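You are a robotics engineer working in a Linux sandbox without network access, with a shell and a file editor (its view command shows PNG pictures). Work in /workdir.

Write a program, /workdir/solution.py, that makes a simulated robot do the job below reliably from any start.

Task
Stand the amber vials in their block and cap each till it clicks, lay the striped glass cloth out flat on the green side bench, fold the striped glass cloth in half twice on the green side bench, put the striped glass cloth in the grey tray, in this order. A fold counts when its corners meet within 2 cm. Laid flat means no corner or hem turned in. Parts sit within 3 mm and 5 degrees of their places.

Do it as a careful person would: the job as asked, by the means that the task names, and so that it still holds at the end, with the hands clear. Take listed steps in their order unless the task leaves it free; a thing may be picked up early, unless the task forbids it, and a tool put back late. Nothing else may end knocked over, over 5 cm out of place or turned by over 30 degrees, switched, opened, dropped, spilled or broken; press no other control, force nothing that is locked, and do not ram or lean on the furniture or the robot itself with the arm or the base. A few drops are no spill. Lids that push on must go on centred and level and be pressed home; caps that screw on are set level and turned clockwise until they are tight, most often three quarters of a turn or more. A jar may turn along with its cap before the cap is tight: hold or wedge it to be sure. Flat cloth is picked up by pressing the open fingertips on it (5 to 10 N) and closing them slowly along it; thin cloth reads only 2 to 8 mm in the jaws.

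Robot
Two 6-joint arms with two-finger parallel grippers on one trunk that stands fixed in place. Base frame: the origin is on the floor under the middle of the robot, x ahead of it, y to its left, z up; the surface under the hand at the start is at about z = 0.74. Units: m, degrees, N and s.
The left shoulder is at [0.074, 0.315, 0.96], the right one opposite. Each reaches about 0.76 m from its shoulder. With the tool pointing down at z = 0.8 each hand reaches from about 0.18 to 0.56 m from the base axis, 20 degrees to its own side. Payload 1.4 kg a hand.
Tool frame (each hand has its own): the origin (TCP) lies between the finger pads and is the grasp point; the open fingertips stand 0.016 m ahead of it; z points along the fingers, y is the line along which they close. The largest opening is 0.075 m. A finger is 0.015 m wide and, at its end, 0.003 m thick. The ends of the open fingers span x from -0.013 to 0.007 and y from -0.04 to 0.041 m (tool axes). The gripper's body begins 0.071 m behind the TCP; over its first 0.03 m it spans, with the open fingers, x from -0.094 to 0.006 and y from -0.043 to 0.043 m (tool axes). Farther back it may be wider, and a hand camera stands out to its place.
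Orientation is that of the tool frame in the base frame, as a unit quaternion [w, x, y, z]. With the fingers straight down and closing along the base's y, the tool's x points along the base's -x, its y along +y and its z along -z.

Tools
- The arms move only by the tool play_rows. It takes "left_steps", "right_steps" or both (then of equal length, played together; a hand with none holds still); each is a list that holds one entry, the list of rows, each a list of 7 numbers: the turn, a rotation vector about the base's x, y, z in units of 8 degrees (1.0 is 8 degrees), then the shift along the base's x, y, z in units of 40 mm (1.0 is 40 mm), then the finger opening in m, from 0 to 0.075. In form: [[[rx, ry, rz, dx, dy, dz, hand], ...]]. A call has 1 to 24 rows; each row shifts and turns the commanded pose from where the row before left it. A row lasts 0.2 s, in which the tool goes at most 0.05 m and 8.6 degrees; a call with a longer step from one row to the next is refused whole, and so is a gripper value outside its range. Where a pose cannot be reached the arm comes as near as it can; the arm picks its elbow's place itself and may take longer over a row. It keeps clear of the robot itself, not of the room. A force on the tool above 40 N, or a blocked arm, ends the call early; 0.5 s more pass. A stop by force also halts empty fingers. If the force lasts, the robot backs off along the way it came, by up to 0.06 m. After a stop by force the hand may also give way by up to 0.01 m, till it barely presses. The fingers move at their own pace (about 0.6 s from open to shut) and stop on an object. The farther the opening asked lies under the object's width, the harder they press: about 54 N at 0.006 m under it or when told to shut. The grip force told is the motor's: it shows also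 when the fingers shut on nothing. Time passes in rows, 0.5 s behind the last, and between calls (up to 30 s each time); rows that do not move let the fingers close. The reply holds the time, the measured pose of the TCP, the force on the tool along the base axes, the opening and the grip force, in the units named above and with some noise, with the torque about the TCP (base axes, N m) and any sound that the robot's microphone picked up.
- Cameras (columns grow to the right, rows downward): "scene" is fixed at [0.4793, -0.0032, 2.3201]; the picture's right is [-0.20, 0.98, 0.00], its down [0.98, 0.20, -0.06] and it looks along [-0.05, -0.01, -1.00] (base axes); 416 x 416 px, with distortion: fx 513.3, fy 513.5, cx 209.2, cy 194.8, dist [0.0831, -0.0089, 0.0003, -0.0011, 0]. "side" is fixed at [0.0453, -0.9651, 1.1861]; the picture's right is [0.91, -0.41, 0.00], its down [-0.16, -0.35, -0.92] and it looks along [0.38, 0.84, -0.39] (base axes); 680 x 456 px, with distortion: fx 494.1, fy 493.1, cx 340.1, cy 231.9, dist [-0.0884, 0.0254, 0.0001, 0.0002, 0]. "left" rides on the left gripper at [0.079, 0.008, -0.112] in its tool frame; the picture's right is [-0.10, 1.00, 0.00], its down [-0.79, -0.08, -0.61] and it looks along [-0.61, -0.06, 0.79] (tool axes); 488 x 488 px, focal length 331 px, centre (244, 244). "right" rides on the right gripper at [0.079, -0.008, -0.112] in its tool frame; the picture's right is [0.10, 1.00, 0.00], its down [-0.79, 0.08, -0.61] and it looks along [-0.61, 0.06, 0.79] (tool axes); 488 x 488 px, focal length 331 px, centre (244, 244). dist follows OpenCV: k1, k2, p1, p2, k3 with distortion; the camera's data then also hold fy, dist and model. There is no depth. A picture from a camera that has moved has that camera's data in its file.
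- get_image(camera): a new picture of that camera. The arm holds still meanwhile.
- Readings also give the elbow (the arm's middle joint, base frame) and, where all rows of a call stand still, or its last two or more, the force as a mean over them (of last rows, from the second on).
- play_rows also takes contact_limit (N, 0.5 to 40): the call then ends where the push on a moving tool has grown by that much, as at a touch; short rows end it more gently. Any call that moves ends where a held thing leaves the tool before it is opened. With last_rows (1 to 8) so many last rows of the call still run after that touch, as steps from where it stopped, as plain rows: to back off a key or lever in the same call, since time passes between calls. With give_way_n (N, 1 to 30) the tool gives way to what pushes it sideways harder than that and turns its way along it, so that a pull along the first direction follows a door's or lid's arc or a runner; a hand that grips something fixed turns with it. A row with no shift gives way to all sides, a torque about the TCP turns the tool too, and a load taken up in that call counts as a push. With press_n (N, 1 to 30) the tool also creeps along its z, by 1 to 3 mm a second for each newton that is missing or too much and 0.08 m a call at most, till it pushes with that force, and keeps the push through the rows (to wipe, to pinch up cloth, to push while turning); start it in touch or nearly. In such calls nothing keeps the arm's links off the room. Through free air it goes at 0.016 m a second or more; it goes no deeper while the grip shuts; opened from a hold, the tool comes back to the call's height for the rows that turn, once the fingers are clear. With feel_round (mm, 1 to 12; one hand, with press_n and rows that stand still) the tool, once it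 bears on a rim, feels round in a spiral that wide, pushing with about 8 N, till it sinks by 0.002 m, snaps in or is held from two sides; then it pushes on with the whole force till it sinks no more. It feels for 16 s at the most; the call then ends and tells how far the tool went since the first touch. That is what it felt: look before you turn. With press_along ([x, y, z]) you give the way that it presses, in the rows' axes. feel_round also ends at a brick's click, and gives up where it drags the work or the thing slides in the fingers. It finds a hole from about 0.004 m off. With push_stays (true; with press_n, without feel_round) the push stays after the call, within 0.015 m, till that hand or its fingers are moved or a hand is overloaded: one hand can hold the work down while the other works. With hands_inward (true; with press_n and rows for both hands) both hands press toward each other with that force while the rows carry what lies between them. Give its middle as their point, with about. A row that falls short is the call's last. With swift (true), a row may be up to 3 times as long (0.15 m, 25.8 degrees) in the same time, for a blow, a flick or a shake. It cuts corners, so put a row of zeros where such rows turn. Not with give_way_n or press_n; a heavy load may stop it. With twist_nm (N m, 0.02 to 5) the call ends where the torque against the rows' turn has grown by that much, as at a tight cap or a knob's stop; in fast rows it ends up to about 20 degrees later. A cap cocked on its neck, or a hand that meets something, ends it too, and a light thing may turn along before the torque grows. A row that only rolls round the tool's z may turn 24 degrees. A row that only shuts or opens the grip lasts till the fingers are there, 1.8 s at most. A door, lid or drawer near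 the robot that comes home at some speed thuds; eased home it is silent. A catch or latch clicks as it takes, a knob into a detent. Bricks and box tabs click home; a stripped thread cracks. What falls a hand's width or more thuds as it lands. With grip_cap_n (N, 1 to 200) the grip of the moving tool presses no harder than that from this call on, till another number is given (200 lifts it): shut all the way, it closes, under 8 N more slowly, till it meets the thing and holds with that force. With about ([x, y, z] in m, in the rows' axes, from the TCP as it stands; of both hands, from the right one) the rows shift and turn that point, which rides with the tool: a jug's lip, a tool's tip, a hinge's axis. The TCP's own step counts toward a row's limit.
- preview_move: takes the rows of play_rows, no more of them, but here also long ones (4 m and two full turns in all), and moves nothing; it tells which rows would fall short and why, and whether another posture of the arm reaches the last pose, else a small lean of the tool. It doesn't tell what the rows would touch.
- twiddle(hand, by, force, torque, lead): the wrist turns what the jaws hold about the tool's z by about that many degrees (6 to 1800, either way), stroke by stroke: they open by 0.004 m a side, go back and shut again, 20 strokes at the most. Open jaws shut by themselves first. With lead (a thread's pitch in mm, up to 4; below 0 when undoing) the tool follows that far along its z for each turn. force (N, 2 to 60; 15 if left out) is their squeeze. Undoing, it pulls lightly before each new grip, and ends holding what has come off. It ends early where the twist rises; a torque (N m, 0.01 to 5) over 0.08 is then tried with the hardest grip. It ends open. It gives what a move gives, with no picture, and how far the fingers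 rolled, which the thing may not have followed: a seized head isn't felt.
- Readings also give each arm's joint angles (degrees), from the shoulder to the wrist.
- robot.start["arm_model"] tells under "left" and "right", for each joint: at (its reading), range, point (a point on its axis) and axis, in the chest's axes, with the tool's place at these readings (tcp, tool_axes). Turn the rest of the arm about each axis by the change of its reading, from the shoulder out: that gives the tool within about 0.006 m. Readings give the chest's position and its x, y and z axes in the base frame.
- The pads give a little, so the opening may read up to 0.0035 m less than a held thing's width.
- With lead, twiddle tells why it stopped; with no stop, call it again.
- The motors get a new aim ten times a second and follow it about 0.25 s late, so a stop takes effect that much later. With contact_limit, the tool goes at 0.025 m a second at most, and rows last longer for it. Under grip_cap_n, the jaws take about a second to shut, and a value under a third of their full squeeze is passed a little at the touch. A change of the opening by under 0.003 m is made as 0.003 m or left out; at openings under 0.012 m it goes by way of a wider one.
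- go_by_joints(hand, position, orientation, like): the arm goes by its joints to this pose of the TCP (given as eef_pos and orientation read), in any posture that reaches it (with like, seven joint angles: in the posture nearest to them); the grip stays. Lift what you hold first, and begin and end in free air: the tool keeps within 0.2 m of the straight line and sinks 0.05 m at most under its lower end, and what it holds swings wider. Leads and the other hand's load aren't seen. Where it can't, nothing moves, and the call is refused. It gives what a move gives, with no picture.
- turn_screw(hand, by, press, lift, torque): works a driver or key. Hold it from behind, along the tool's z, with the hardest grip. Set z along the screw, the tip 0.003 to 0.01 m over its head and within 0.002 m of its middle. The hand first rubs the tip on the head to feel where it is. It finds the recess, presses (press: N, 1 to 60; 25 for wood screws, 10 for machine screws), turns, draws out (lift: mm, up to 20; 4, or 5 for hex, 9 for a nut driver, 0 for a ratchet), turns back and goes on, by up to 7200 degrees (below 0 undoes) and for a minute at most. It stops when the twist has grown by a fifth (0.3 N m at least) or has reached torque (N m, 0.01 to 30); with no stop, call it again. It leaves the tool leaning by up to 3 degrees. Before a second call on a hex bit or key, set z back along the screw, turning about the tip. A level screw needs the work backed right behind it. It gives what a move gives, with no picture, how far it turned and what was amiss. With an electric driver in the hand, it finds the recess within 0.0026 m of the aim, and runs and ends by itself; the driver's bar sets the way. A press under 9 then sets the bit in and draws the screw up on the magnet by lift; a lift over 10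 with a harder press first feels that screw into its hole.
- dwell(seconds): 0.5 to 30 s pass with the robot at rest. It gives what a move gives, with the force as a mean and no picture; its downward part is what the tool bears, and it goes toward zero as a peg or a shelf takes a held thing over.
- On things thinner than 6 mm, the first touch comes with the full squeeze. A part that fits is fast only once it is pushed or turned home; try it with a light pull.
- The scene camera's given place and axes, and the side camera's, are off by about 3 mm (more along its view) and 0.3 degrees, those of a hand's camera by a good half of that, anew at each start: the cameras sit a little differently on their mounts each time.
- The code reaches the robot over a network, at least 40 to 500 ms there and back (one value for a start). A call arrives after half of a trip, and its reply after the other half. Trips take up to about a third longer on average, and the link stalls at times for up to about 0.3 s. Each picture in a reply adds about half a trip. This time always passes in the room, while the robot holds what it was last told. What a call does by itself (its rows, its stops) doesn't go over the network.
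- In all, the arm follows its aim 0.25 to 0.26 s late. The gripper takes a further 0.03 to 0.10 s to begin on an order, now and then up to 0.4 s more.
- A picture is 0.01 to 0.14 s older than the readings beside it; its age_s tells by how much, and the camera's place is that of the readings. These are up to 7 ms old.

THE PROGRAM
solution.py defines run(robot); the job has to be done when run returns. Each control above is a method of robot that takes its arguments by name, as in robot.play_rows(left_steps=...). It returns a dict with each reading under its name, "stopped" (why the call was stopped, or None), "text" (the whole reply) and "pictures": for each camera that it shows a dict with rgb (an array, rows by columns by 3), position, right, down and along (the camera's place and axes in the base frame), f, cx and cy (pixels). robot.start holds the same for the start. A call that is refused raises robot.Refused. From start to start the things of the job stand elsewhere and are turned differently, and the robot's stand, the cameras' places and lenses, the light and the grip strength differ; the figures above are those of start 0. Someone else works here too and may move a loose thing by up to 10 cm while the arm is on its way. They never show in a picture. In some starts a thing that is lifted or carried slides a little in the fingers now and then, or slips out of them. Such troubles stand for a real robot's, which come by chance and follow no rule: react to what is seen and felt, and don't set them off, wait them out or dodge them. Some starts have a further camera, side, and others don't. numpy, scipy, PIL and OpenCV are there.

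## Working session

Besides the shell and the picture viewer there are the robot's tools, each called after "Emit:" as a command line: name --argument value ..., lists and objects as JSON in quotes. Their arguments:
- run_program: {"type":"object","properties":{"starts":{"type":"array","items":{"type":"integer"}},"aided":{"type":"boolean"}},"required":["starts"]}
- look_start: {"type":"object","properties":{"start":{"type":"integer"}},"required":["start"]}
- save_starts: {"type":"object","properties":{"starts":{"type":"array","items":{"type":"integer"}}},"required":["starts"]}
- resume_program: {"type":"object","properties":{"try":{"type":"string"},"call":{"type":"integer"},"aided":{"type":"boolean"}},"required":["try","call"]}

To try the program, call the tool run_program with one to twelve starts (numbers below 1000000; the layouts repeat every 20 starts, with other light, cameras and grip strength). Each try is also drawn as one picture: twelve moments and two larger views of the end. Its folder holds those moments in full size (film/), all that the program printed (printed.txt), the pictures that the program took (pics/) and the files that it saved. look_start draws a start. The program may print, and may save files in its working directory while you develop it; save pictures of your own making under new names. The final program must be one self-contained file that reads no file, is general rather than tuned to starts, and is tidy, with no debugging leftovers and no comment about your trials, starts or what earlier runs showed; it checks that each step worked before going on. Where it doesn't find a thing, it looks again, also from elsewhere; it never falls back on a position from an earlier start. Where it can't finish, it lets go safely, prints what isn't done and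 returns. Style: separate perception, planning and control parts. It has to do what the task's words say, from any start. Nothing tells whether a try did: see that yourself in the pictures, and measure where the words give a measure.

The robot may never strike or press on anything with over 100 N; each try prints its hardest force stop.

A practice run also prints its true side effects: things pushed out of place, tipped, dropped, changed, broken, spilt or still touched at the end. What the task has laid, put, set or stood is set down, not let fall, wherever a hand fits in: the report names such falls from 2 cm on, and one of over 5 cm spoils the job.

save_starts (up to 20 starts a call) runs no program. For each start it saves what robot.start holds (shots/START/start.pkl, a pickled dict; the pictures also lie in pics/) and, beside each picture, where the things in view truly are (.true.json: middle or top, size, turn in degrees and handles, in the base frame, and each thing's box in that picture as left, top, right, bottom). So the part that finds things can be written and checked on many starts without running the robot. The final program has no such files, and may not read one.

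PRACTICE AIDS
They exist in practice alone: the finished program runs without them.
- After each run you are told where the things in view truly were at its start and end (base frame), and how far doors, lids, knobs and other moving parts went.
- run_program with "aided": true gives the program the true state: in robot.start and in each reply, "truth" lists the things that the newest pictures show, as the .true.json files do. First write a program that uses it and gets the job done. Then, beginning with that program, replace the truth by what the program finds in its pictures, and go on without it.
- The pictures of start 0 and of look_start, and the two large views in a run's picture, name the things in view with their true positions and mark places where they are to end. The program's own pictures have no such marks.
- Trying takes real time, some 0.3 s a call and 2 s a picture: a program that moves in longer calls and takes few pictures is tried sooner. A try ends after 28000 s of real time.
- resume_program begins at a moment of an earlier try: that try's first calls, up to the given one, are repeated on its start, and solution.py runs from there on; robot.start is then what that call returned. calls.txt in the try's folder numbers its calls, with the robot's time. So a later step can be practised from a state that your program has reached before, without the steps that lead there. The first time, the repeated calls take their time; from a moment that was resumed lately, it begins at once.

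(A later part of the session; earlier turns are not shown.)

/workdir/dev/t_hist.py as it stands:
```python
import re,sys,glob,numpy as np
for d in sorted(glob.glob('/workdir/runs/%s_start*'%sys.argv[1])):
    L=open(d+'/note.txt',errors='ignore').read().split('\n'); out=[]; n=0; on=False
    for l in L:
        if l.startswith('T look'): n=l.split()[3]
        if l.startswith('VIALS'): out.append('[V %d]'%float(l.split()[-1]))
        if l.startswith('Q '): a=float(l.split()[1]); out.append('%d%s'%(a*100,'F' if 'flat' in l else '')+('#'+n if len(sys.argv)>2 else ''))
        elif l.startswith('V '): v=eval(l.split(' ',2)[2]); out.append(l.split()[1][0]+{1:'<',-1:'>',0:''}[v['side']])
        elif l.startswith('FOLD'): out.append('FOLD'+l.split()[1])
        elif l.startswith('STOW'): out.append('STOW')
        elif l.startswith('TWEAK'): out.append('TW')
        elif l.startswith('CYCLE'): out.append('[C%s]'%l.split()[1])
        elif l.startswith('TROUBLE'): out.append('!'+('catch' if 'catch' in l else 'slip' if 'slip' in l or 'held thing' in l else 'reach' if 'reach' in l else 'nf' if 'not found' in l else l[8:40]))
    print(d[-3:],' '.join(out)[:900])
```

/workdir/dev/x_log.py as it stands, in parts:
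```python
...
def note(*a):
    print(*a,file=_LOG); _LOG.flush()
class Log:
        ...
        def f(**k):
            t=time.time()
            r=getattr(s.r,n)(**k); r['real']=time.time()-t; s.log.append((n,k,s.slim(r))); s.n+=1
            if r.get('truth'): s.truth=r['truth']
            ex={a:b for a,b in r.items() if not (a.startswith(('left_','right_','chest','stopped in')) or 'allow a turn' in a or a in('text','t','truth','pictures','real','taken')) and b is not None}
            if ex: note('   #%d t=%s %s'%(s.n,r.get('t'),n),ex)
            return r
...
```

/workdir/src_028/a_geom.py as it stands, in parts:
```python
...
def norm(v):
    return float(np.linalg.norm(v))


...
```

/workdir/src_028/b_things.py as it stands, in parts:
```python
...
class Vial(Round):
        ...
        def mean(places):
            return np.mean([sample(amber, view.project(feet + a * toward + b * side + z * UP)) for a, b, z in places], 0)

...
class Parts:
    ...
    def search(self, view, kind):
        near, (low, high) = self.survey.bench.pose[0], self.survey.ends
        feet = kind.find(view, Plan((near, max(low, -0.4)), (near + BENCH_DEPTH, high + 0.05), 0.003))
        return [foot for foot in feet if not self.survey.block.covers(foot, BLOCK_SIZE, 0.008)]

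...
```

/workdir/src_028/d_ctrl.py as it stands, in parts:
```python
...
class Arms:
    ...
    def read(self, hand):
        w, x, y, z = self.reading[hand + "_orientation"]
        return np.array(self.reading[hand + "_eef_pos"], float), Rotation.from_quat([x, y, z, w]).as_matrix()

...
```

Emit:
run_program --starts '[348,350,356,358,368,370,376,378,388,390,396,398]' --aided true

```text
start 348: the program ran to its end; ended at 866 s after 559 calls; force stops 0; side effects: none; picture: runs/029_start348/film.png
truly, at the start (base frame, m): amber vial middle [0.352, 0.773, 0.766], turned 168.0 degrees; amber vial middle [0.424, 0.754, 0.766], turned 126.0 degrees; amber vial middle [0.639, 0.532, 0.766], turned -143.0 degrees; amber vial middle [0.301, 0.307, 0.766], turned -81.0 degrees; white snap cap middle [0.403, 0.313, 0.746], turned -37.0 degrees; white snap cap middle [0.514, 0.544, 0.746], turned 130.0 degrees; white snap cap middle [0.313, 0.543, 0.746], turned 125.0 degrees; white snap cap middle [0.49, 0.682, 0.746], turned 89.0 degrees; striped glass cloth middle [0.458, 0.165, 0.761], its own corners [[0.574, 0.171, 0.741], [0.547, 0.069, 0.747], [0.44, 0.181, 0.794], [0.399, 0.3, 0.741]], 26% lying open; green side bench top [0.492, 0.16, 0.74], turned -90.0 degrees; grey tray top [0.455, -0.147, 0.744], turned -90.0 degrees; long vial block middle [0.392, 0.53, 0.751], turned -90.0 degrees; grey tray middle [0.455, -0.147, 0.755], turned -90.0 degrees
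truly, at the end (base frame, m): amber vial middle [0.352, 0.773, 0.766], turned 168.0 degrees; amber vial middle [0.424, 0.754, 0.766], turned 126.0 degrees; amber vial middle [0.639, 0.532, 0.766], turned -143.0 degrees; amber vial middle [0.279, 0.306, 0.766], turned -77.0 degrees; white snap cap middle [0.323, 0.339, 0.746], turned -21.0 degrees; white snap cap middle [0.514, 0.544, 0.746], turned 130.0 degrees; white snap cap middle [0.313, 0.543, 0.746], turned 125.0 degrees; white snap cap middle [0.49, 0.682, 0.746], turned 89.0 degrees; striped glass cloth middle [0.396, -0.133, 0.748], its own corners [[0.481, -0.011, 0.748], [0.468, -0.009, 0.745], [0.469, -0.04, 0.768], [0.466, -0.041, 0.761]], 27% lying open; green side bench top [0.492, 0.16, 0.74], turned -90.0 degrees; grey tray top [0.402, -0.131, 0.744], turned -1.0 degrees; grey tray middle [0.402, -0.131, 0.755], turned -1.0 degrees; long vial block middle [0.392, 0.53, 0.751], turned -90.0 degrees

start 350: the program ran to its end; ended at 803 s after 443 calls; force stops 0; side effects: none; picture: runs/029_start350/film.png
truly, at the start (base frame, m): amber vial middle [0.547, 0.601, 0.766], turned 95.0 degrees; amber vial middle [0.438, 0.768, 0.766], turned -45.0 degrees; amber vial middle [0.282, 0.803, 0.766], turned 100.0 degrees; amber vial middle [0.566, 0.736, 0.766], turned -168.0 degrees; white snap cap middle [0.317, 0.576, 0.746], turned -165.0 degrees; white snap cap middle [0.291, 0.678, 0.746], turned -72.0 degrees; white snap cap middle [0.506, 0.534, 0.746], turned -97.0 degrees; white snap cap middle [0.394, 0.395, 0.746], turned -45.0 degrees; striped glass cloth middle [0.405, 0.214, 0.762], its own corners [[0.516, 0.213, 0.741], [0.479, 0.123, 0.741], [0.381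, 0.224, 0.754], [0.354, 0.362, 0.743]], 25% lying open; green side bench top [0.492, 0.26, 0.74], turned -90.0 degrees; grey tray top [0.52, -0.15, 0.744], turned -116.0 degrees; long vial block middle [0.392, 0.63, 0.751], turned -90.0 degrees; grey tray middle [0.52, -0.15, 0.755], turned -116.0 degrees
truly, at the end (base frame, m): amber vial middle [0.547, 0.601, 0.766], turned 95.0 degrees; amber vial middle [0.438, 0.768, 0.766], turned -45.0 degrees; amber vial middle [0.282, 0.803, 0.766], turned 100.0 degrees; amber vial middle [0.566, 0.736, 0.766], turned -168.0 degrees; white snap cap middle [0.317, 0.576, 0.746], turned -165.0 degrees; white snap cap middle [0.291, 0.678, 0.746], turned -72.0 degrees; white snap cap middle [0.506, 0.534, 0.746], turned -97.0 degrees; white snap cap middle [0.394, 0.395, 0.746], turned -45.0 degrees; striped glass cloth middle [0.483, 0.049, 0.745], its own corners [[0.623, -0.198, 0.745], [0.302, -0.159, 0.741], [0.414, 0.285, 0.745], [0.609, 0.263, 0.745]], 83% lying open; green side bench top [0.492, 0.26, 0.74], turned -90.0 degrees; grey tray top [0.443, -0.364, 0.744], turned -90.0 degrees; grey tray middle [0.443, -0.364, 0.755], turned -90.0 degrees

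start 356: the program ran to its end; ended at 653 s after 361 calls; force stops 0; side effects: none; picture: runs/029_start356/film.png
truly, at the start (base frame, m): amber vial middle [0.381, 0.581, 0.766], turned 13.0 degrees; amber vial middle [0.554, 0.512, 0.766], turned 167.0 degrees; amber vial middle [0.365, 0.385, 0.766], turned 48.0 degrees; amber vial middle [0.319, 0.278, 0.766], turned 15.0 degrees; white snap cap middle [0.306, 0.455, 0.746], turned 66.0 degrees; white snap cap middle [0.335, 0.53, 0.746], turned -110.0 degrees; white snap cap middle [0.601, 0.393, 0.746], turned 14.0 degrees; white snap cap middle [0.386, 0.285, 0.746], turned 176.0 degrees; striped glass cloth middle [0.521, 0.083, 0.763], its own corners [[0.627, 0.048, 0.741], [0.546, -0.036, 0.741], [0.489, 0.108, 0.79], [0.51, 0.217, 0.743]], 24% lying open; green side bench top [0.542, 0.11, 0.74], turned -90.0 degrees; grey tray top [0.527, -0.203, 0.744], turned -96.0 degrees; long vial block middle [0.442, 0.48, 0.751], turned -90.0 degrees; grey tray middle [0.527, -0.203, 0.755], turned -96.0 degrees
truly, at the end (base frame, m): amber vial middle [0.381, 0.581, 0.766], turned 13.0 degrees; amber vial middle [0.554, 0.512, 0.766], turned 167.0 degrees; amber vial middle [0.308, 0.403, 0.753], turned -20.0 degrees; amber vial middle [0.254, 0.246, 0.752], turned 54.0 degrees; white snap cap middle [0.306, 0.455, 0.746], turned 66.0 degrees; white snap cap middle [0.335, 0.53, 0.746], turned -110.0 degrees; white snap cap middle [0.601, 0.393, 0.746], turned 14.0 degrees; white snap cap middle [0.326, 0.265, 0.746], turned 158.0 degrees; striped glass cloth middle [0.436, -0.148, 0.748], its own corners [[0.53, -0.037, 0.745], [0.526, -0.041, 0.748], [0.511, -0.042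, 0.745], [0.518, -0.044, 0.746]], 26% lying open; green side bench top [0.542, 0.11, 0.74], turned -90.0 degrees; grey tray top [0.426, -0.138, 0.744], turned -1.0 degrees; grey tray middle [0.426, -0.138, 0.755], turned -1.0 degrees; long vial block middle [0.442, 0.48, 0.751], turned -90.0 degrees

start 358: the program ran to its end; ended at 822 s after 426 calls; force stops 1, the hardest at 40 N; side effects: none; picture: runs/029_start358/film.png
truly, at the start (base frame, m): amber vial middle [0.415, 0.571, 0.766], turned -3.0 degrees; amber vial middle [0.334, 0.459, 0.766], turned 7.0 degrees; amber vial middle [0.418, 0.4, 0.766], turned 104.0 degrees; amber vial middle [0.485, 0.53, 0.766], turned -175.0 degrees; white snap cap middle [0.326, 0.281, 0.746], turned -18.0 degrees; white snap cap middle [0.351, 0.355, 0.746], turned 41.0 degrees; white snap cap middle [0.385, 0.458, 0.746], turned -88.0 degrees; white snap cap middle [0.616, 0.37, 0.746], turned 100.0 degrees; striped glass cloth middle [0.52, 0.01, 0.762], its own corners [[0.621, 0.027, 0.741], [0.6, -0.076, 0.746], [0.477, 0.024, 0.754], [0.429, 0.136, 0.745]], 27% lying open; green side bench top [0.592, 0.01, 0.74], turned -90.0 degrees; grey tray top [0.558, -0.298, 0.744], turned -90.0 degrees; long vial block middle [0.492, 0.38, 0.751], turned -90.0 degrees
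truly, at the end (base frame, m): amber vial middle [0.415, 0.571, 0.766], turned -3.0 degrees; amber vial middle [0.334, 0.459, 0.766], turned 7.0 degrees; amber vial middle [0.418, 0.4, 0.766], turned 104.0 degrees; amber vial middle [0.485, 0.53, 0.766], turned -175.0 degrees; white snap cap middle [0.338, 0.317, 0.746], turned 41.0 degrees; white snap cap middle [0.351, 0.355, 0.746], turned 41.0 degrees; white snap cap middle [0.385, 0.458, 0.746], turned -88.0 degrees; white snap cap middle [0.616, 0.37, 0.746], turned 100.0 degrees; striped glass cloth middle [0.562, 0.108, 0.743], its own corners [[0.693, -0.136, 0.741], [0.378, -0.108, 0.742], [0.432, 0.309, 0.741], [0.688, 0.267, 0.742]], 88% lying open; green side bench top [0.592, 0.01, 0.74], turned -90.0 degrees; grey tray top [0.473, -0.447, 0.744], turned -90.0 degrees; long vial block middle [0.492, 0.38, 0.751], turned -90.0 degrees; grey tray middle [0.473, -0.447, 0.755], turned -90.0 degrees

start 368: the program ran to its end; ended at 857 s after 524 calls; force stops 0; side effects: none; picture: runs/029_start368/film.png
truly, at the start (base frame, m): amber vial middle [0.352, 0.773, 0.766], turned 168.0 degrees; amber vial middle [0.424, 0.754, 0.766], turned 126.0 degrees; amber vial middle [0.639, 0.532, 0.766], turned -143.0 degrees; amber vial middle [0.301, 0.307, 0.766], turned -81.0 degrees; white snap cap middle [0.403, 0.313, 0.746], turned -37.0 degrees; white snap cap middle [0.514, 0.544, 0.746], turned 130.0 degrees; white snap cap middle [0.313, 0.543, 0.746], turned 125.0 degrees; white snap cap middle [0.49, 0.682, 0.746], turned 89.0 degrees; striped glass cloth middle [0.458, 0.165, 0.761], its own corners [[0.574, 0.171, 0.741], [0.547, 0.069, 0.747], [0.44, 0.181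, 0.794], [0.399, 0.3, 0.741]], 26% lying open; green side bench top [0.492, 0.16, 0.74], turned -90.0 degrees; grey tray top [0.455, -0.147, 0.744], turned -90.0 degrees; long vial block middle [0.392, 0.53, 0.751], turned -90.0 degrees; grey tray middle [0.455, -0.147, 0.755], turned -90.0 degrees
truly, at the end (base frame, m): amber vial middle [0.352, 0.773, 0.766], turned 168.0 degrees; amber vial middle [0.424, 0.754, 0.766], turned 126.0 degrees; amber vial middle [0.639, 0.532, 0.766], turned -143.0 degrees; amber vial middle [0.301, 0.307, 0.766], turned -81.0 degrees; white snap cap middle [0.403, 0.313, 0.746], turned -37.0 degrees; white snap cap middle [0.514, 0.544, 0.746], turned 130.0 degrees; white snap cap middle [0.313, 0.543, 0.746], turned 125.0 degrees; white snap cap middle [0.49, 0.682, 0.746], turned 89.0 degrees; striped glass cloth middle [0.34, -0.073, 0.74], its own corners [[0.228, 0.19, 0.745], [0.549, 0.115, 0.741], [0.459, -0.315, 0.749], [0.162, -0.255, 0.692]], 93% lying open; green side bench top [0.492, 0.16, 0.74], turned -90.0 degrees; grey tray top [0.446, -0.441, 0.744], turned -89.0 degrees; long vial block middle [0.392, 0.53, 0.751], turned -90.0 degrees; grey tray middle [0.446, -0.441, 0.755], turned -89.0 degrees

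start 370: the program ran to its end; ended at 908 s after 593 calls; force stops 0; side effects: none; picture: runs/029_start370/film.png
truly, at the start (base frame, m): amber vial middle [0.547, 0.601, 0.766], turned 95.0 degrees; amber vial middle [0.438, 0.768, 0.766], turned -45.0 degrees; amber vial middle [0.282, 0.803, 0.766], turned 100.0 degrees; amber vial middle [0.566, 0.736, 0.766], turned -168.0 degrees; white snap cap middle [0.317, 0.576, 0.746], turned -165.0 degrees; white snap cap middle [0.291, 0.678, 0.746], turned -72.0 degrees; white snap cap middle [0.506, 0.534, 0.746], turned -97.0 degrees; white snap cap middle [0.394, 0.395, 0.746], turned -45.0 degrees; striped glass cloth middle [0.405, 0.214, 0.762], its own corners [[0.516, 0.213, 0.741], [0.479, 0.123, 0.741], [0.381, 0.224, 0.754], [0.354, 0.362, 0.743]], 25% lying open; green side bench top [0.492, 0.26, 0.74], turned -90.0 degrees; grey tray top [0.52, -0.15, 0.744], turned -116.0 degrees; long vial block middle [0.392, 0.63, 0.751], turned -90.0 degrees; grey tray middle [0.52, -0.15, 0.755], turned -116.0 degrees
truly, at the end (base frame, m): amber vial middle [0.547, 0.601, 0.766], turned 95.0 degrees; amber vial middle [0.438, 0.768, 0.766], turned -45.0 degrees; amber vial middle [0.282, 0.803, 0.766], turned 100.0 degrees; amber vial middle [0.566, 0.736, 0.766], turned -168.0 degrees; white snap cap middle [0.317, 0.576, 0.746], turned -165.0 degrees; white snap cap middle [0.291, 0.678, 0.746], turned -72.0 degrees; white snap cap middle [0.506, 0.534, 0.746], turned -97.0 degrees; white snap cap middle [0.394, 0.395, 0.746], turned -45.0 degrees; striped glass cloth middle [0.367, -0.154, 0.748], its own corners [[0.443, -0.038, 0.746], [0.437, -0.036, 0.745], [0.432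, -0.053, 0.771], [0.432, -0.042, 0.764]], 26% lying open; green side bench top [0.492, 0.26, 0.74], turned -90.0 degrees; grey tray top [0.366, -0.156, 0.744], turned -1.0 degrees; grey tray middle [0.366, -0.156, 0.755], turned -1.0 degrees; long vial block middle [0.392, 0.63, 0.751], turned -90.0 degrees

start 376: the program ran to its end; ended at 827 s after 440 calls; force stops 0; side effects: none; picture: runs/029_start376/film.png
truly, at the start (base frame, m): amber vial middle [0.381, 0.581, 0.766], turned 13.0 degrees; amber vial middle [0.554, 0.512, 0.766], turned 167.0 degrees; amber vial middle [0.365, 0.385, 0.766], turned 48.0 degrees; amber vial middle [0.319, 0.278, 0.766], turned 15.0 degrees; white snap cap middle [0.306, 0.455, 0.746], turned 66.0 degrees; white snap cap middle [0.335, 0.53, 0.746], turned -110.0 degrees; white snap cap middle [0.601, 0.393, 0.746], turned 14.0 degrees; white snap cap middle [0.386, 0.285, 0.746], turned 176.0 degrees; striped glass cloth middle [0.521, 0.083, 0.763], its own corners [[0.627, 0.048, 0.741], [0.546, -0.036, 0.741], [0.489, 0.108, 0.79], [0.51, 0.217, 0.743]], 24% lying open; green side bench top [0.542, 0.11, 0.74], turned -90.0 degrees; grey tray top [0.527, -0.203, 0.744], turned -96.0 degrees; long vial block middle [0.442, 0.48, 0.751], turned -90.0 degrees; grey tray middle [0.527, -0.203, 0.755], turned -96.0 degrees
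truly, at the end (base frame, m): amber vial middle [0.381, 0.581, 0.766], turned 13.0 degrees; amber vial middle [0.554, 0.512, 0.766], turned 167.0 degrees; amber vial middle [0.365, 0.385, 0.766], turned 48.0 degrees; amber vial middle [0.289, 0.293, 0.753], turned 70.0 degrees; white snap cap middle [0.306, 0.455, 0.746], turned 66.0 degrees; white snap cap middle [0.335, 0.53, 0.746], turned -110.0 degrees; white snap cap middle [0.601, 0.393, 0.746], turned 14.0 degrees; white snap cap middle [0.393, 0.283, 0.746], turned -169.0 degrees; striped glass cloth middle [0.474, 0.01, 0.742], its own corners [[0.625, -0.229, 0.741], [0.326, -0.218, 0.758], [0.32, 0.248, 0.747], [0.629, 0.22, 0.75]], 94% lying open; green side bench top [0.542, 0.11, 0.74], turned -90.0 degrees; grey tray top [0.45, -0.448, 0.744], turned -90.0 degrees; long vial block middle [0.442, 0.48, 0.751], turned -90.0 degrees; grey tray middle [0.45, -0.448, 0.755], turned -90.0 degrees

start 378: the program ran to its end; ended at 819 s after 466 calls; force stops 0; side effects: none; picture: runs/029_start378/film.png
truly, at the start (base frame, m): amber vial middle [0.415, 0.571, 0.766], turned -3.0 degrees; amber vial middle [0.334, 0.459, 0.766], turned 7.0 degrees; amber vial middle [0.418, 0.4, 0.766], turned 104.0 degrees; amber vial middle [0.485, 0.53, 0.766], turned -175.0 degrees; white snap cap middle [0.326, 0.281, 0.746], turned -18.0 degrees; white snap cap middle [0.351, 0.355, 0.746], turned 41.0 degrees; white snap cap middle [0.385, 0.458, 0.746], turned -88.0 degrees; white snap cap middle [0.616, 0.37, 0.746], turned 100.0 degrees; striped glass cloth middle [0.52, 0.01, 0.762], its own corners [[0.621, 0.027, 0.741], [0.6, -0.076, 0.746], [0.477, 0.024, 0.754],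 [0.429, 0.136, 0.745]], 27% lying open; green side bench top [0.592, 0.01, 0.74], turned -90.0 degrees; grey tray top [0.558, -0.298, 0.744], turned -90.0 degrees; long vial block middle [0.492, 0.38, 0.751], turned -90.0 degrees
truly, at the end (base frame, m): amber vial middle [0.415, 0.571, 0.766], turned -3.0 degrees; amber vial middle [0.334, 0.459, 0.766], turned 7.0 degrees; amber vial middle [0.418, 0.4, 0.766], turned 104.0 degrees; amber vial middle [0.485, 0.53, 0.766], turned -175.0 degrees; white snap cap middle [0.321, 0.354, 0.746], turned 47.0 degrees; white snap cap middle [0.361, 0.369, 0.746], turned 56.0 degrees; white snap cap middle [0.385, 0.458, 0.746], turned -88.0 degrees; white snap cap middle [0.616, 0.37, 0.746], turned 100.0 degrees; striped glass cloth middle [0.396, 0.096, 0.743], its own corners [[0.471, -0.143, 0.744], [0.466, -0.143, 0.743], [0.466, 0.325, 0.764], [0.46, 0.32, 0.759]], 50% lying open; green side bench top [0.592, 0.01, 0.74], turned -90.0 degrees; grey tray top [0.475, -0.447, 0.744], turned -90.0 degrees; grey tray middle [0.475, -0.447, 0.755], turned -90.0 degrees; long vial block middle [0.492, 0.38, 0.751], turned -90.0 degrees

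start 388: the program ran to its end; ended at 814 s after 554 calls; force stops 0; side effects: none; picture: runs/029_start388/film.png
truly, at the start (base frame, m): amber vial middle [0.352, 0.773, 0.766], turned 168.0 degrees; amber vial middle [0.424, 0.754, 0.766], turned 126.0 degrees; amber vial middle [0.639, 0.532, 0.766], turned -143.0 degrees; amber vial middle [0.301, 0.307, 0.766], turned -81.0 degrees; white snap cap middle [0.403, 0.313, 0.746], turned -37.0 degrees; white snap cap middle [0.514, 0.544, 0.746], turned 130.0 degrees; white snap cap middle [0.313, 0.543, 0.746], turned 125.0 degrees; white snap cap middle [0.49, 0.682, 0.746], turned 89.0 degrees; striped glass cloth middle [0.458, 0.165, 0.761], its own corners [[0.574, 0.171, 0.741], [0.547, 0.069, 0.747], [0.44, 0.181, 0.794], [0.399, 0.3, 0.741]], 26% lying open; grey tray top [0.455, -0.147, 0.744], turned -90.0 degrees; long vial block middle [0.392, 0.53, 0.751], turned -90.0 degrees; grey tray middle [0.455, -0.147, 0.755], turned -90.0 degrees
truly, at the end (base frame, m): amber vial middle [0.352, 0.773, 0.766], turned 168.0 degrees; amber vial middle [0.424, 0.754, 0.766], turned 126.0 degrees; amber vial middle [0.639, 0.532, 0.766], turned -143.0 degrees; amber vial middle [0.272, 0.322, 0.753], turned -116.0 degrees; white snap cap middle [0.408, 0.317, 0.746], turned -23.0 degrees; white snap cap middle [0.514, 0.544, 0.746], turned 130.0 degrees; white snap cap middle [0.313, 0.543, 0.746], turned 125.0 degrees; white snap cap middle [0.49, 0.682, 0.746], turned 89.0 degrees; striped glass cloth middle [0.335, -0.048, 0.74], its own corners [[0.243, 0.213, 0.742], [0.554, 0.124, 0.746], [0.431, -0.289, 0.75], [0.172, -0.21, 0.671]], 88% lying open; green side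 bench top [0.492, 0.16, 0.74], turned -90.0 degrees; grey tray top [0.615, -0.353, 0.744], turned -83.0 degrees; long vial block middle [0.392, 0.53, 0.751], turned -90.0 degrees; grey tray middle [0.615, -0.353, 0.755], turned -83.0 degrees

start 390: the program ran to its end; ended at 844 s after 543 calls; force stops 0; side effects: none; picture: runs/029_start390/film.png
truly, at the start (base frame, m): amber vial middle [0.547, 0.601, 0.766], turned 95.0 degrees; amber vial middle [0.438, 0.768, 0.766], turned -45.0 degrees; amber vial middle [0.282, 0.803, 0.766], turned 100.0 degrees; amber vial middle [0.566, 0.736, 0.766], turned -168.0 degrees; white snap cap middle [0.317, 0.576, 0.746], turned -165.0 degrees; white snap cap middle [0.291, 0.678, 0.746], turned -72.0 degrees; white snap cap middle [0.506, 0.534, 0.746], turned -97.0 degrees; white snap cap middle [0.394, 0.395, 0.746], turned -45.0 degrees; striped glass cloth middle [0.405, 0.214, 0.762], its own corners [[0.516, 0.213, 0.741], [0.479, 0.123, 0.741], [0.381, 0.224, 0.754], [0.354, 0.362, 0.743]], 25% lying open; green side bench top [0.492, 0.26, 0.74], turned -90.0 degrees; grey tray top [0.52, -0.15, 0.744], turned -116.0 degrees; long vial block middle [0.392, 0.63, 0.751], turned -90.0 degrees; grey tray middle [0.52, -0.15, 0.755], turned -116.0 degrees
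truly, at the end (base frame, m): amber vial middle [0.547, 0.601, 0.766], turned 95.0 degrees; amber vial middle [0.438, 0.768, 0.766], turned -45.0 degrees; amber vial middle [0.282, 0.803, 0.766], turned 100.0 degrees; amber vial middle [0.566, 0.736, 0.766], turned -168.0 degrees; white snap cap middle [0.317, 0.576, 0.746], turned -165.0 degrees; white snap cap middle [0.291, 0.678, 0.746], turned -72.0 degrees; white snap cap middle [0.506, 0.534, 0.746], turned -97.0 degrees; white snap cap middle [0.299, 0.373, 0.746], turned -42.0 degrees; striped glass cloth middle [0.474, 0.061, 0.743], its own corners [[0.636, -0.168, 0.741], [0.321, -0.173, 0.741], [0.314, 0.3, 0.748], [0.634, 0.268, 0.741]], 90% lying open; green side bench top [0.492, 0.26, 0.74], turned -90.0 degrees; grey tray middle [0.436, -0.373, 0.755], turned -88.0 degrees

start 396: the program ran to its end; ended at 733 s after 477 calls; force stops 0; side effects: amber vial3 on the floor; picture: runs/029_start396/film.png
truly, at the start (base frame, m): amber vial middle [0.381, 0.581, 0.766], turned 13.0 degrees; amber vial middle [0.554, 0.512, 0.766], turned 167.0 degrees; amber vial middle [0.365, 0.385, 0.766], turned 48.0 degrees; amber vial middle [0.319, 0.278, 0.766], turned 15.0 degrees; white snap cap middle [0.306, 0.455, 0.746], turned 66.0 degrees; white snap cap middle [0.335, 0.53, 0.746], turned -110.0 degrees; white snap cap middle [0.601, 0.393, 0.746], turned 14.0 degrees; white snap cap middle [0.386, 0.285, 0.746], turned 176.0 degrees; striped glass cloth middle [0.521, 0.083, 0.763], its own corners [[0.627, 0.048, 0.741], [0.546, -0.036, 0.741], [0.489, 0.108, 0.79], [0.51, 0.217, 0.743]], 24% lying open; green side bench top [0.542, 0.11, 0.74], turned -90.0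 degrees; grey tray top [0.527, -0.203, 0.744], turned -96.0 degrees; long vial block middle [0.442, 0.48, 0.751], turned -90.0 degrees; grey tray middle [0.527, -0.203, 0.755], turned -96.0 degrees
truly, at the end (base frame, m): amber vial middle [0.381, 0.581, 0.766], turned 13.0 degrees; amber vial middle [0.554, 0.512, 0.766], turned 167.0 degrees; amber vial middle [0.365, 0.385, 0.766], turned 48.0 degrees; amber vial middle [0.22, 0.407, 0.013], turned 119.0 degrees; white snap cap middle [0.306, 0.455, 0.746], turned 66.0 degrees; white snap cap middle [0.335, 0.53, 0.746], turned -110.0 degrees; white snap cap middle [0.601, 0.393, 0.746], turned 14.0 degrees; white snap cap middle [0.416, 0.358, 0.746], turned -115.0 degrees; striped glass cloth middle [0.374, 0.109, 0.742], its own corners [[0.452, -0.119, 0.75], [0.446, -0.13, 0.754], [0.451, 0.343, 0.743], [0.435, 0.349, 0.756]], 51% lying open; green side bench top [0.542, 0.11, 0.74], turned -90.0 degrees; grey tray top [0.446, -0.447, 0.744], turned -90.0 degrees; grey tray middle [0.446, -0.447, 0.755], turned -90.0 degrees

start 398: the program ran to its end; ended at 825 s after 531 calls; force stops 0; side effects: none; picture: runs/029_start398/film.png
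truly, at the start (base frame, m): amber vial middle [0.415, 0.571, 0.766], turned -3.0 degrees; amber vial middle [0.334, 0.459, 0.766], turned 7.0 degrees; amber vial middle [0.418, 0.4, 0.766], turned 104.0 degrees; amber vial middle [0.485, 0.53, 0.766], turned -175.0 degrees; white snap cap middle [0.326, 0.281, 0.746], turned -18.0 degrees; white snap cap middle [0.351, 0.355, 0.746], turned 41.0 degrees; white snap cap middle [0.385, 0.458, 0.746], turned -88.0 degrees; white snap cap middle [0.616, 0.37, 0.746], turned 100.0 degrees; striped glass cloth middle [0.52, 0.01, 0.762], its own corners [[0.621, 0.027, 0.741], [0.6, -0.076, 0.746], [0.477, 0.024, 0.754], [0.429, 0.136, 0.745]], 27% lying open; green side bench top [0.592, 0.01, 0.74], turned -90.0 degrees; grey tray top [0.558, -0.298, 0.744], turned -90.0 degrees; long vial block middle [0.492, 0.38, 0.751], turned -90.0 degrees
truly, at the end (base frame, m): amber vial middle [0.415, 0.571, 0.766], turned -3.0 degrees; amber vial middle [0.334, 0.459, 0.766], turned 7.0 degrees; amber vial middle [0.418, 0.4, 0.766], turned 104.0 degrees; amber vial middle [0.485, 0.53, 0.766], turned -175.0 degrees; white snap cap middle [0.316, 0.301, 0.746], turned -18.0 degrees; white snap cap middle [0.351, 0.355, 0.746], turned 41.0 degrees; white snap cap middle [0.385, 0.458, 0.746], turned -88.0 degrees; white snap cap middle [0.616, 0.37, 0.746], turned 100.0 degrees; striped glass cloth middle [0.497, 0.088, 0.743], its own corners [[0.337, -0.151, 0.748], [0.656, -0.126, 0.752], [0.637, 0.31, 0.765], [0.364, 0.272, 0.741]], 88% lying open; green side bench top [0.592, 0.01, 0.74], turned -90.0 degrees; grey tray top [0.474, -0.448, 0.744], turned -90.0 degrees; long vial block middle [0.492, 0.38, 0.751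], turned -90.0 degrees; grey tray middle [0.474, -0.448, 0.755], turned -90.0 degrees
```

```bash
cd /workdir; sed -i "s/elif l.startswith('TWEAK')/elif l.startswith('AGAIN'): out.append('IF')\n        elif l.startswith('TWEAK')/" dev/t_hist.py; python3 dev/t_hist.py 029; grep -h -A8 CRASH runs/029_*/note.txt | head -20; cat > dev/t_iron.py <<'E'
import re,sys,glob,numpy as np
def C(l): return np.array(eval(re.search(r'\[\[.*\]\]',l).group(0)),float)
def inset(c):
    d=lambda i,j:np.linalg.norm((c[i]-c[j])[:2]); s={0:1,1:0,2:3,3:2}; l={0:3,3:0,1:2,2:1}; g={0:2,2:0,1:3,3:1}
    return np.array([min(581-d(i,g[i]),1.4*(332-d(i,s[i]))+8,1.4*(472-d(i,l[i]))+8) for i in range(4)])
def which(c,q):
    m=c.mean(0); w=[(-1,1),(-1,-1),(1,-1),(1,1)][q]; return int(np.argmax((c[:,:2]-m[:2])@w))
for d in sorted(glob.glob('/workdir/runs/%s_start*'%sys.argv[1])):
    L=open(d+'/note.txt',errors='ignore').read().split('\n'); cur=None; last=None; Q=None; out=[]; watch=None
    for l in L:
        if l.startswith('TWEAK'):
            q=int(l.split()[-1]); k=which(last,q); watch=k
            out.append('\n   #%s q%d c%d F%s m%.2f:'%(n,q,k,re.search(r"'iron': (\d+)",l).group(1),Q[q]))
        if l.startswith('T close') and '[[' in l: c=C(l); out.append('%s %d/z%d'%(l.split()[1][6:],inset(c)[k],c[k,2]-740))
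        if l.startswith('T look') and '[[' in l: last=C(l); n=l.split()[3]
        if l.startswith('Q '):
            Q=[float(x) for x in re.findall(r'\[([^\]]*)\]',l)[1].split()]
            if watch is not None: out.append('| %s m%.2f'%((int(inset(last)[watch]),Q[q]) if float(l.split()[1])>.85 else ('-',0)))
        if l.startswith('V ') and watch is not None: out.append('e'+{1:'<',-1:'>',0:''}[eval(l.split(' ',2)[2])['side']])
        if l.startswith('TROUBLE') and watch is not None: out.append('!')
        if l.startswith('FOLD 1'): watch=None; out.append('FOLD')
    print(d[-3:],' '.join(out))
E
python3 dev/t_iron.py 029
```

```text
348 [C1] 26 h 37 p 56 e> 91 TW 93 e< 88 TW 90 TW 88 e< 97 TW 99 TW 100 e< 98 FOLD1 49 FOLD2 26 IF 25 STOW 27
350 [C1] 25 h 43 p 54 e> 95 TW 95 TW 90 e< 83 e> !catch 84 e> 97 TW 90 TW 75 p 51 e> 85
356 [C1] 24 h 34 p 67 e> 91 e< !slip 33 p 60 e> 90 TW 99F FOLD1 49 FOLD2 27 IF 27 STOW 27
358 [C1] 26 h 32 p 44 e> 71 e< 87 e< 95 TW 98 TW 94 e< 98 TW 99 TW 93 e> !slip 89
368 [C1] 26 h !catch 26 h 32 p 45 e> 96 TW 94 TW 97 e> 99 TW 98 TW 88 e> !catch 87 e< 80 e> 98 TW 93 TW 81
370 [C1] 25 h !slip 27 h 27 e> 47 p !catch !slip 46 p 56 e> 97 e< 97 TW 97 TW 92 e> 97 e< 98 TW 100 TW 94 e> 98 FOLD1 50 FOLD2 26 IF 25 STOW 26
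376 [C1] 25 h 36 e< 90 TW 94 TW 94 e> 86 e< 95 e> 92 TW 99 TW 84 p 54 e> 95 TW
378 [C1] 26 h 30 p 54 p 54 e> 95 e< 99 TW 100 TW 97 e> 94 e< 98 TW 99 TW 97 e> 98 FOLD1 49
388 [C1] 26 h 47 p 54 e> 88 e> 84 p 55 e> 95 e< 98 TW 86 e> 99 TW 96 TW 79 e> 98 TW 92 TW 78 e< !catch 78
390 [C1] 25 h !catch 26 h 40 p 54 e> 78 e< 96 TW 97 TW 96 e< 34 p 54 e> 92 TW 95 TW 87 e< 81 e> !catch 82 e> 91
396 [C1] 24 h 36 e> 72 e< 67 e> 87 e< 97 TW 101 e> 95 e< 97 TW 99 TW 99 e> 98 TW 100F FOLD1 50
398 [C1] 26 h 33 p 52 p 36 h 30 p 49 e> 95 e< !slip 33 p 46 e> 88 TW 87 e< 94 TW 93 TW 92 e< 91 TW 89 TW
348 
   #132 q1 c2 F6 m0.55: before 62/z1 diag 39/z1 hem 39/z1 short 40/z1 long 41/z1 | 41 m0.92 e< | 12 m0.92 
   #208 q2 c3 F10 m0.33: before 89/z1 hem 94/z1 short 94/z1 long 94/z1 diag 90/z1 | 90 m0.30 
   #257 q2 c3 F16 m0.30: before 90/z1 hem 91/z1 short 91/z1 long 95/z1 diag 93/z1 | 93 m0.51 e< | 32 m0.13 
   #335 q2 c3 F6 m0.13: before 32/z1 diag 33/z1 hem 31/z1 short 30/z1 long 30/z1 | 30 m0.23 
   #385 q2 c3 F16 m0.23: before 30/z1 diag 25/z1 hem 27/z1 short 27/z1 long 26/z1 | 26 m0.34 e< | 29 m0.44 FOLD
350 
   #123 q1 c1 F10 m0.71: before 5/z1 diag 3/z1 long 0/z1 hem 0/z1 short 0/z1 | 0 m0.58 
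   #170 q1 c1 F10 m0.58: before 0/z1 diag 0/z1 hem 0/z-2 short 22/z-36 long 23/z-39 | 23 m0.51 e< | - m0.00 e> ! | - m0.00 e> | 53 m-0.18 
   #290 q1 c1 F10 m-0.18: before 53/z6 long 55/z5 hem 52/z6 short 52/z7 diag 83/z7 | 83 m0.00 
   #339 q1 c1 F6 m0.00: before 83/z7 diag 83/z7 hem 64/z2 short 48/z-17 long 42/z-24 | - m0.00 e | - m0.00 e> | - m0.00
356 
   #213 q1 c1 F6 m0.26: before 27/z1 long 40/z1 hem 21/z1 short 13/z1 diag 8/z1 | 8 m0.86 FOLD
358 
   #188 q3 c3 F16 m0.00: before 52/z1 long 51/z1 hem 55/z1 short 35/z1 diag 34/z1 | 34 m0.72 
   #235 q3 c3 F10 m0.72: before 34/z1 long 36/z1 hem 42/z1 short 48/z1 diag 53/z1 | 53 m0.00 e< | 63 m0.28 
   #308 q3 c3 F16 m0.28: before 63/z6 long 56/z1 diag 56/z1 hem 59/z1 short 54/z1 | 54 m0.00 
   #353 q3 c3 F6 m0.00: before 54/z1 hem 74/z1 short 87/z1 diag 78/z1 long 83/z1 | 83 m0.27 e> ! | 94 m0.00
368 
   #142 q1 c3 F16 m0.42: before 32/z23 long 32/z23 diag 32/z22 hem 39/z22 short 55/z22 | 55 m0.36 
   #191 q1 c3 F10 m0.36: before 55/z22 hem 52/z22 short 52/z22 diag 52/z22 long 30/z20 | 30 m-0.08 e> | 33 m0.26 
   #258 q1 c3 F10 m0.26: before 33/z25 hem 34/z25 short 33/z25 diag 30/z25 long 30/z25 | 30 m-0.07 
   #307 q1 c3 F10 m-0.07: before 30/z25 diag 30/z25 hem 28/z24 short 28/z24 long 19/z21 | 19 m-0.02 e> ! | 33 m0.02 e< | - m0.00 e> | 35 m0.00 
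   #426 q1 c3 F16 m0.00: before 35/z21 long 31/z22 diag 30/z22 hem 43/z22 short 47/z22 | 47 m0.64 
   #478 q1 c3 F16 m0.64: before 47/z22 long 35/z22 hem 44/z20 short 44/z20 diag 38/z-48 | - m0.00
370 
   #221 q2 c3 F10 m0.00: before 29/z1 hem 29/z1 short 28/z1 long 25/z1 diag 27/z1 | 27 m0.00 
   #264 q2 c3 F6 m0.00: before 27/z1 diag 27/z1 hem 29/z1 short 31/z1 long 26/z1 | 26 m0.67 e> | 51 m0.24 e< | 34 m0.05 
   #371 q2 c3 F16 m0.05: before 34/z1 diag 25/z1 long 25/z1 hem 26/z1 short 25/z1 | 25 m0.09 
   #418 q2 c3 F6 m0.09: before 25/z1 long 24/z1 diag 36/z1 hem 33/z1 short 35/z1 | 35 m-0.22 e> | 17 m0.74 FOLD
376 
   #100 q2 c0 F10 m0.74: before 16/z1 hem 18/z1 short 6/z1 long 4/z1 diag 5/z1 | 5 m0.54 
   #148 q2 c0 F16 m0.54: before 5/z1 long 5/z1 diag 5/z1 hem 7/z1 short 6/z1 | 6 m0.64 e> | 16 m0.00 e< | 8 m0.89 e> | 9 m0.80 
   #284 q1 c1 F10 m0.03: before 27/z17 hem 28/z17 short 26/z17 long 19/z17 diag 19/z17 | 19 m0.00 
   #335 q1 c1 F10 m0.00: before 19/z17 diag 12/z7 long 15/z4 hem 22/z-29 short 29/z-68 | - m0.00 e | - m0.00 e> | 16 m0.24 
   #440 q1 c1 F6 m0.24:
378 
   #179 q3 c3 F10 m0.73: before 14/z2 diag 6/z1 hem 6/z1 short 8/z1 long 6/z1 | 6 m0.50 
   #224 q3 c3 F6 m0.50: before 6/z1 diag 7/z3 hem 4/z4 short 6/z3 long 5/z3 | 5 m0.70 e> | 16 m-0.28 e< | 36 m0.11 
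   #327 q3 c3 F10 m0.11: before 36/z1 diag 27/z1 long 27/z1 hem 26/z1 short 27/z1 | 27 m-0.13 
   #371 q3 c3 F6 m-0.13: before 27/z1 hem 28/z1 short 28/z1 long 33/z1 diag 32/z1 | 32 m0.36 e> | 24 m0.10 FOLD
388 
   #232 q1 c3 F10 m0.16: before 30/z17 hem 21/z17 short 21/z17 diag 37/z-36 long 40/z-43 | 40 m0.40 e> | 19 m0.03 
   #315 q1 c3 F16 m0.03: before 19/z18 diag 19/z17 hem 21/z17 short 20/z18 long 22/z17 | 22 m-0.05 
   #366 q1 c3 F10 m-0.05: before 22/z17 diag 22/z17 hem 38/z-54 short 38/z-54 long 48/z-83 | - m0.00 e> | 20 m0.06 
   #429 q1 c3 F6 m0.06: before 20/z17 diag 21/z18 long 21/z18 hem 18/z18 short 18/z17 | 18 m0.01 
   #481 q1 c3 F10 m0.01: before 18/z17 hem 20/z17 short 20/z17 long 24/z17 diag 32/z-47 | - m0.00 e< ! | - m0.00
390 
   #170 q3 c3 F10 m0.00: before 85/z1 diag 83/z1 hem 81/z1 short 85/z1 long 81/z1 | 81 m0.00 
   #215 q3 c3 F16 m0.00: before 81/z1 long 80/z1 diag 80/z1 hem 81/z1 short 86/z1 | 86 m0.00 e< | - m0.00 e | - m0.00 e> | 20 m0.37 
   #360 q1 c1 F10 m0.00: before 43/z1 long 11/z1 diag 8/z1 hem 10/z1 short 8/z1 | 8 m0.75 
   #413 q1 c1 F6 m0.75: before 8/z1 hem 18/z-16 short 18/z-16 diag 13/z-16 long 14/z-18 | 14 m0.30 e< | - m0.00 e> ! | - m0.00 e> | 6 m0.87
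396 
   #184 q3 c3 F10 m0.68: before 27/z24 diag 25/z26 hem 28/z26 short 25/z25 long 22/z24 | 22 m0.82 e> | 29 m-0.02 e< | 14 m0.74 
   #282 q3 c3 F6 m0.74: before 14/z10 hem 14/z9 short 11/z10 diag 14/z11 long 11/z11 | 11 m0.73 
   #326 q3 c3 F6 m0.73: before 11/z11 hem 10/z10 short 12/z10 diag 13/z10 long 10/z11 | 10 m0.74 e> | 8 m0.82 
   #404 q1 c1 F10 m0.76: before 4/z1 long 3/z1 diag 2/z1 hem 1/z1 short 1/z1 | 1 m0.93 FOLD
398 
   #294 q0 c3 F16 m0.45: before 13/z1 diag 12/z1 hem 12/z1 short 11/z1 long 34/z1 | 34 m0.00 e< | 56 m-0.10 
   #364 q3 c2 F10 m0.50: before 21/z21 diag 21/z21 hem 16/z22 short 12/z21 long 16/z22 | 16 m0.50 
   #411 q3 c2 F16 m0.50: before 16/z22 hem 7/z21 short 10/z21 long 8/z19 diag 8/z19 | 8 m0.00 e< | 28 m-0.10 
   #487 q3 c2 F10 m-0.10: before 28/z25 diag 11/z24 long 23/z24 hem 27/z24 short 30/z25 | 30 m-0.46 
   #531 q3 c2 F6 m-0.46:
```

```bash
cd /workdir && cat > dev/cs.py <<'E'
# cs.py RUN cols scale start:first:last ... close-ups
import sys,glob,cv2,numpy as np
run,cols,k=sys.argv[1],int(sys.argv[2]),float(sys.argv[3]); ims=[]
for a in sys.argv[4:]:
    s,i,j=a.split(':'); fs=[f for f in sorted(glob.glob('/workdir/runs/%s_start%s/c[01]*.jpg'%(run,s))) if int(i)<=int(f[-8:-4])<=int(j)]
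    ims+=[cv2.resize(cv2.imread(f),None,fx=k,fy=k,interpolation=cv2.INTER_AREA) for f in fs]
ims+=[np.zeros_like(ims[0])]*(-len(ims)%cols)
cv2.imwrite('/workdir/dev/m0.png',np.vstack([np.hstack(ims[i:i+cols]) for i in range(0,len(ims),cols)]))
E
python3 dev/cs.py 029 5 0.72 370:221:260 378:327:368 368:258:300 388:429:475
```

```text
(no output)
```

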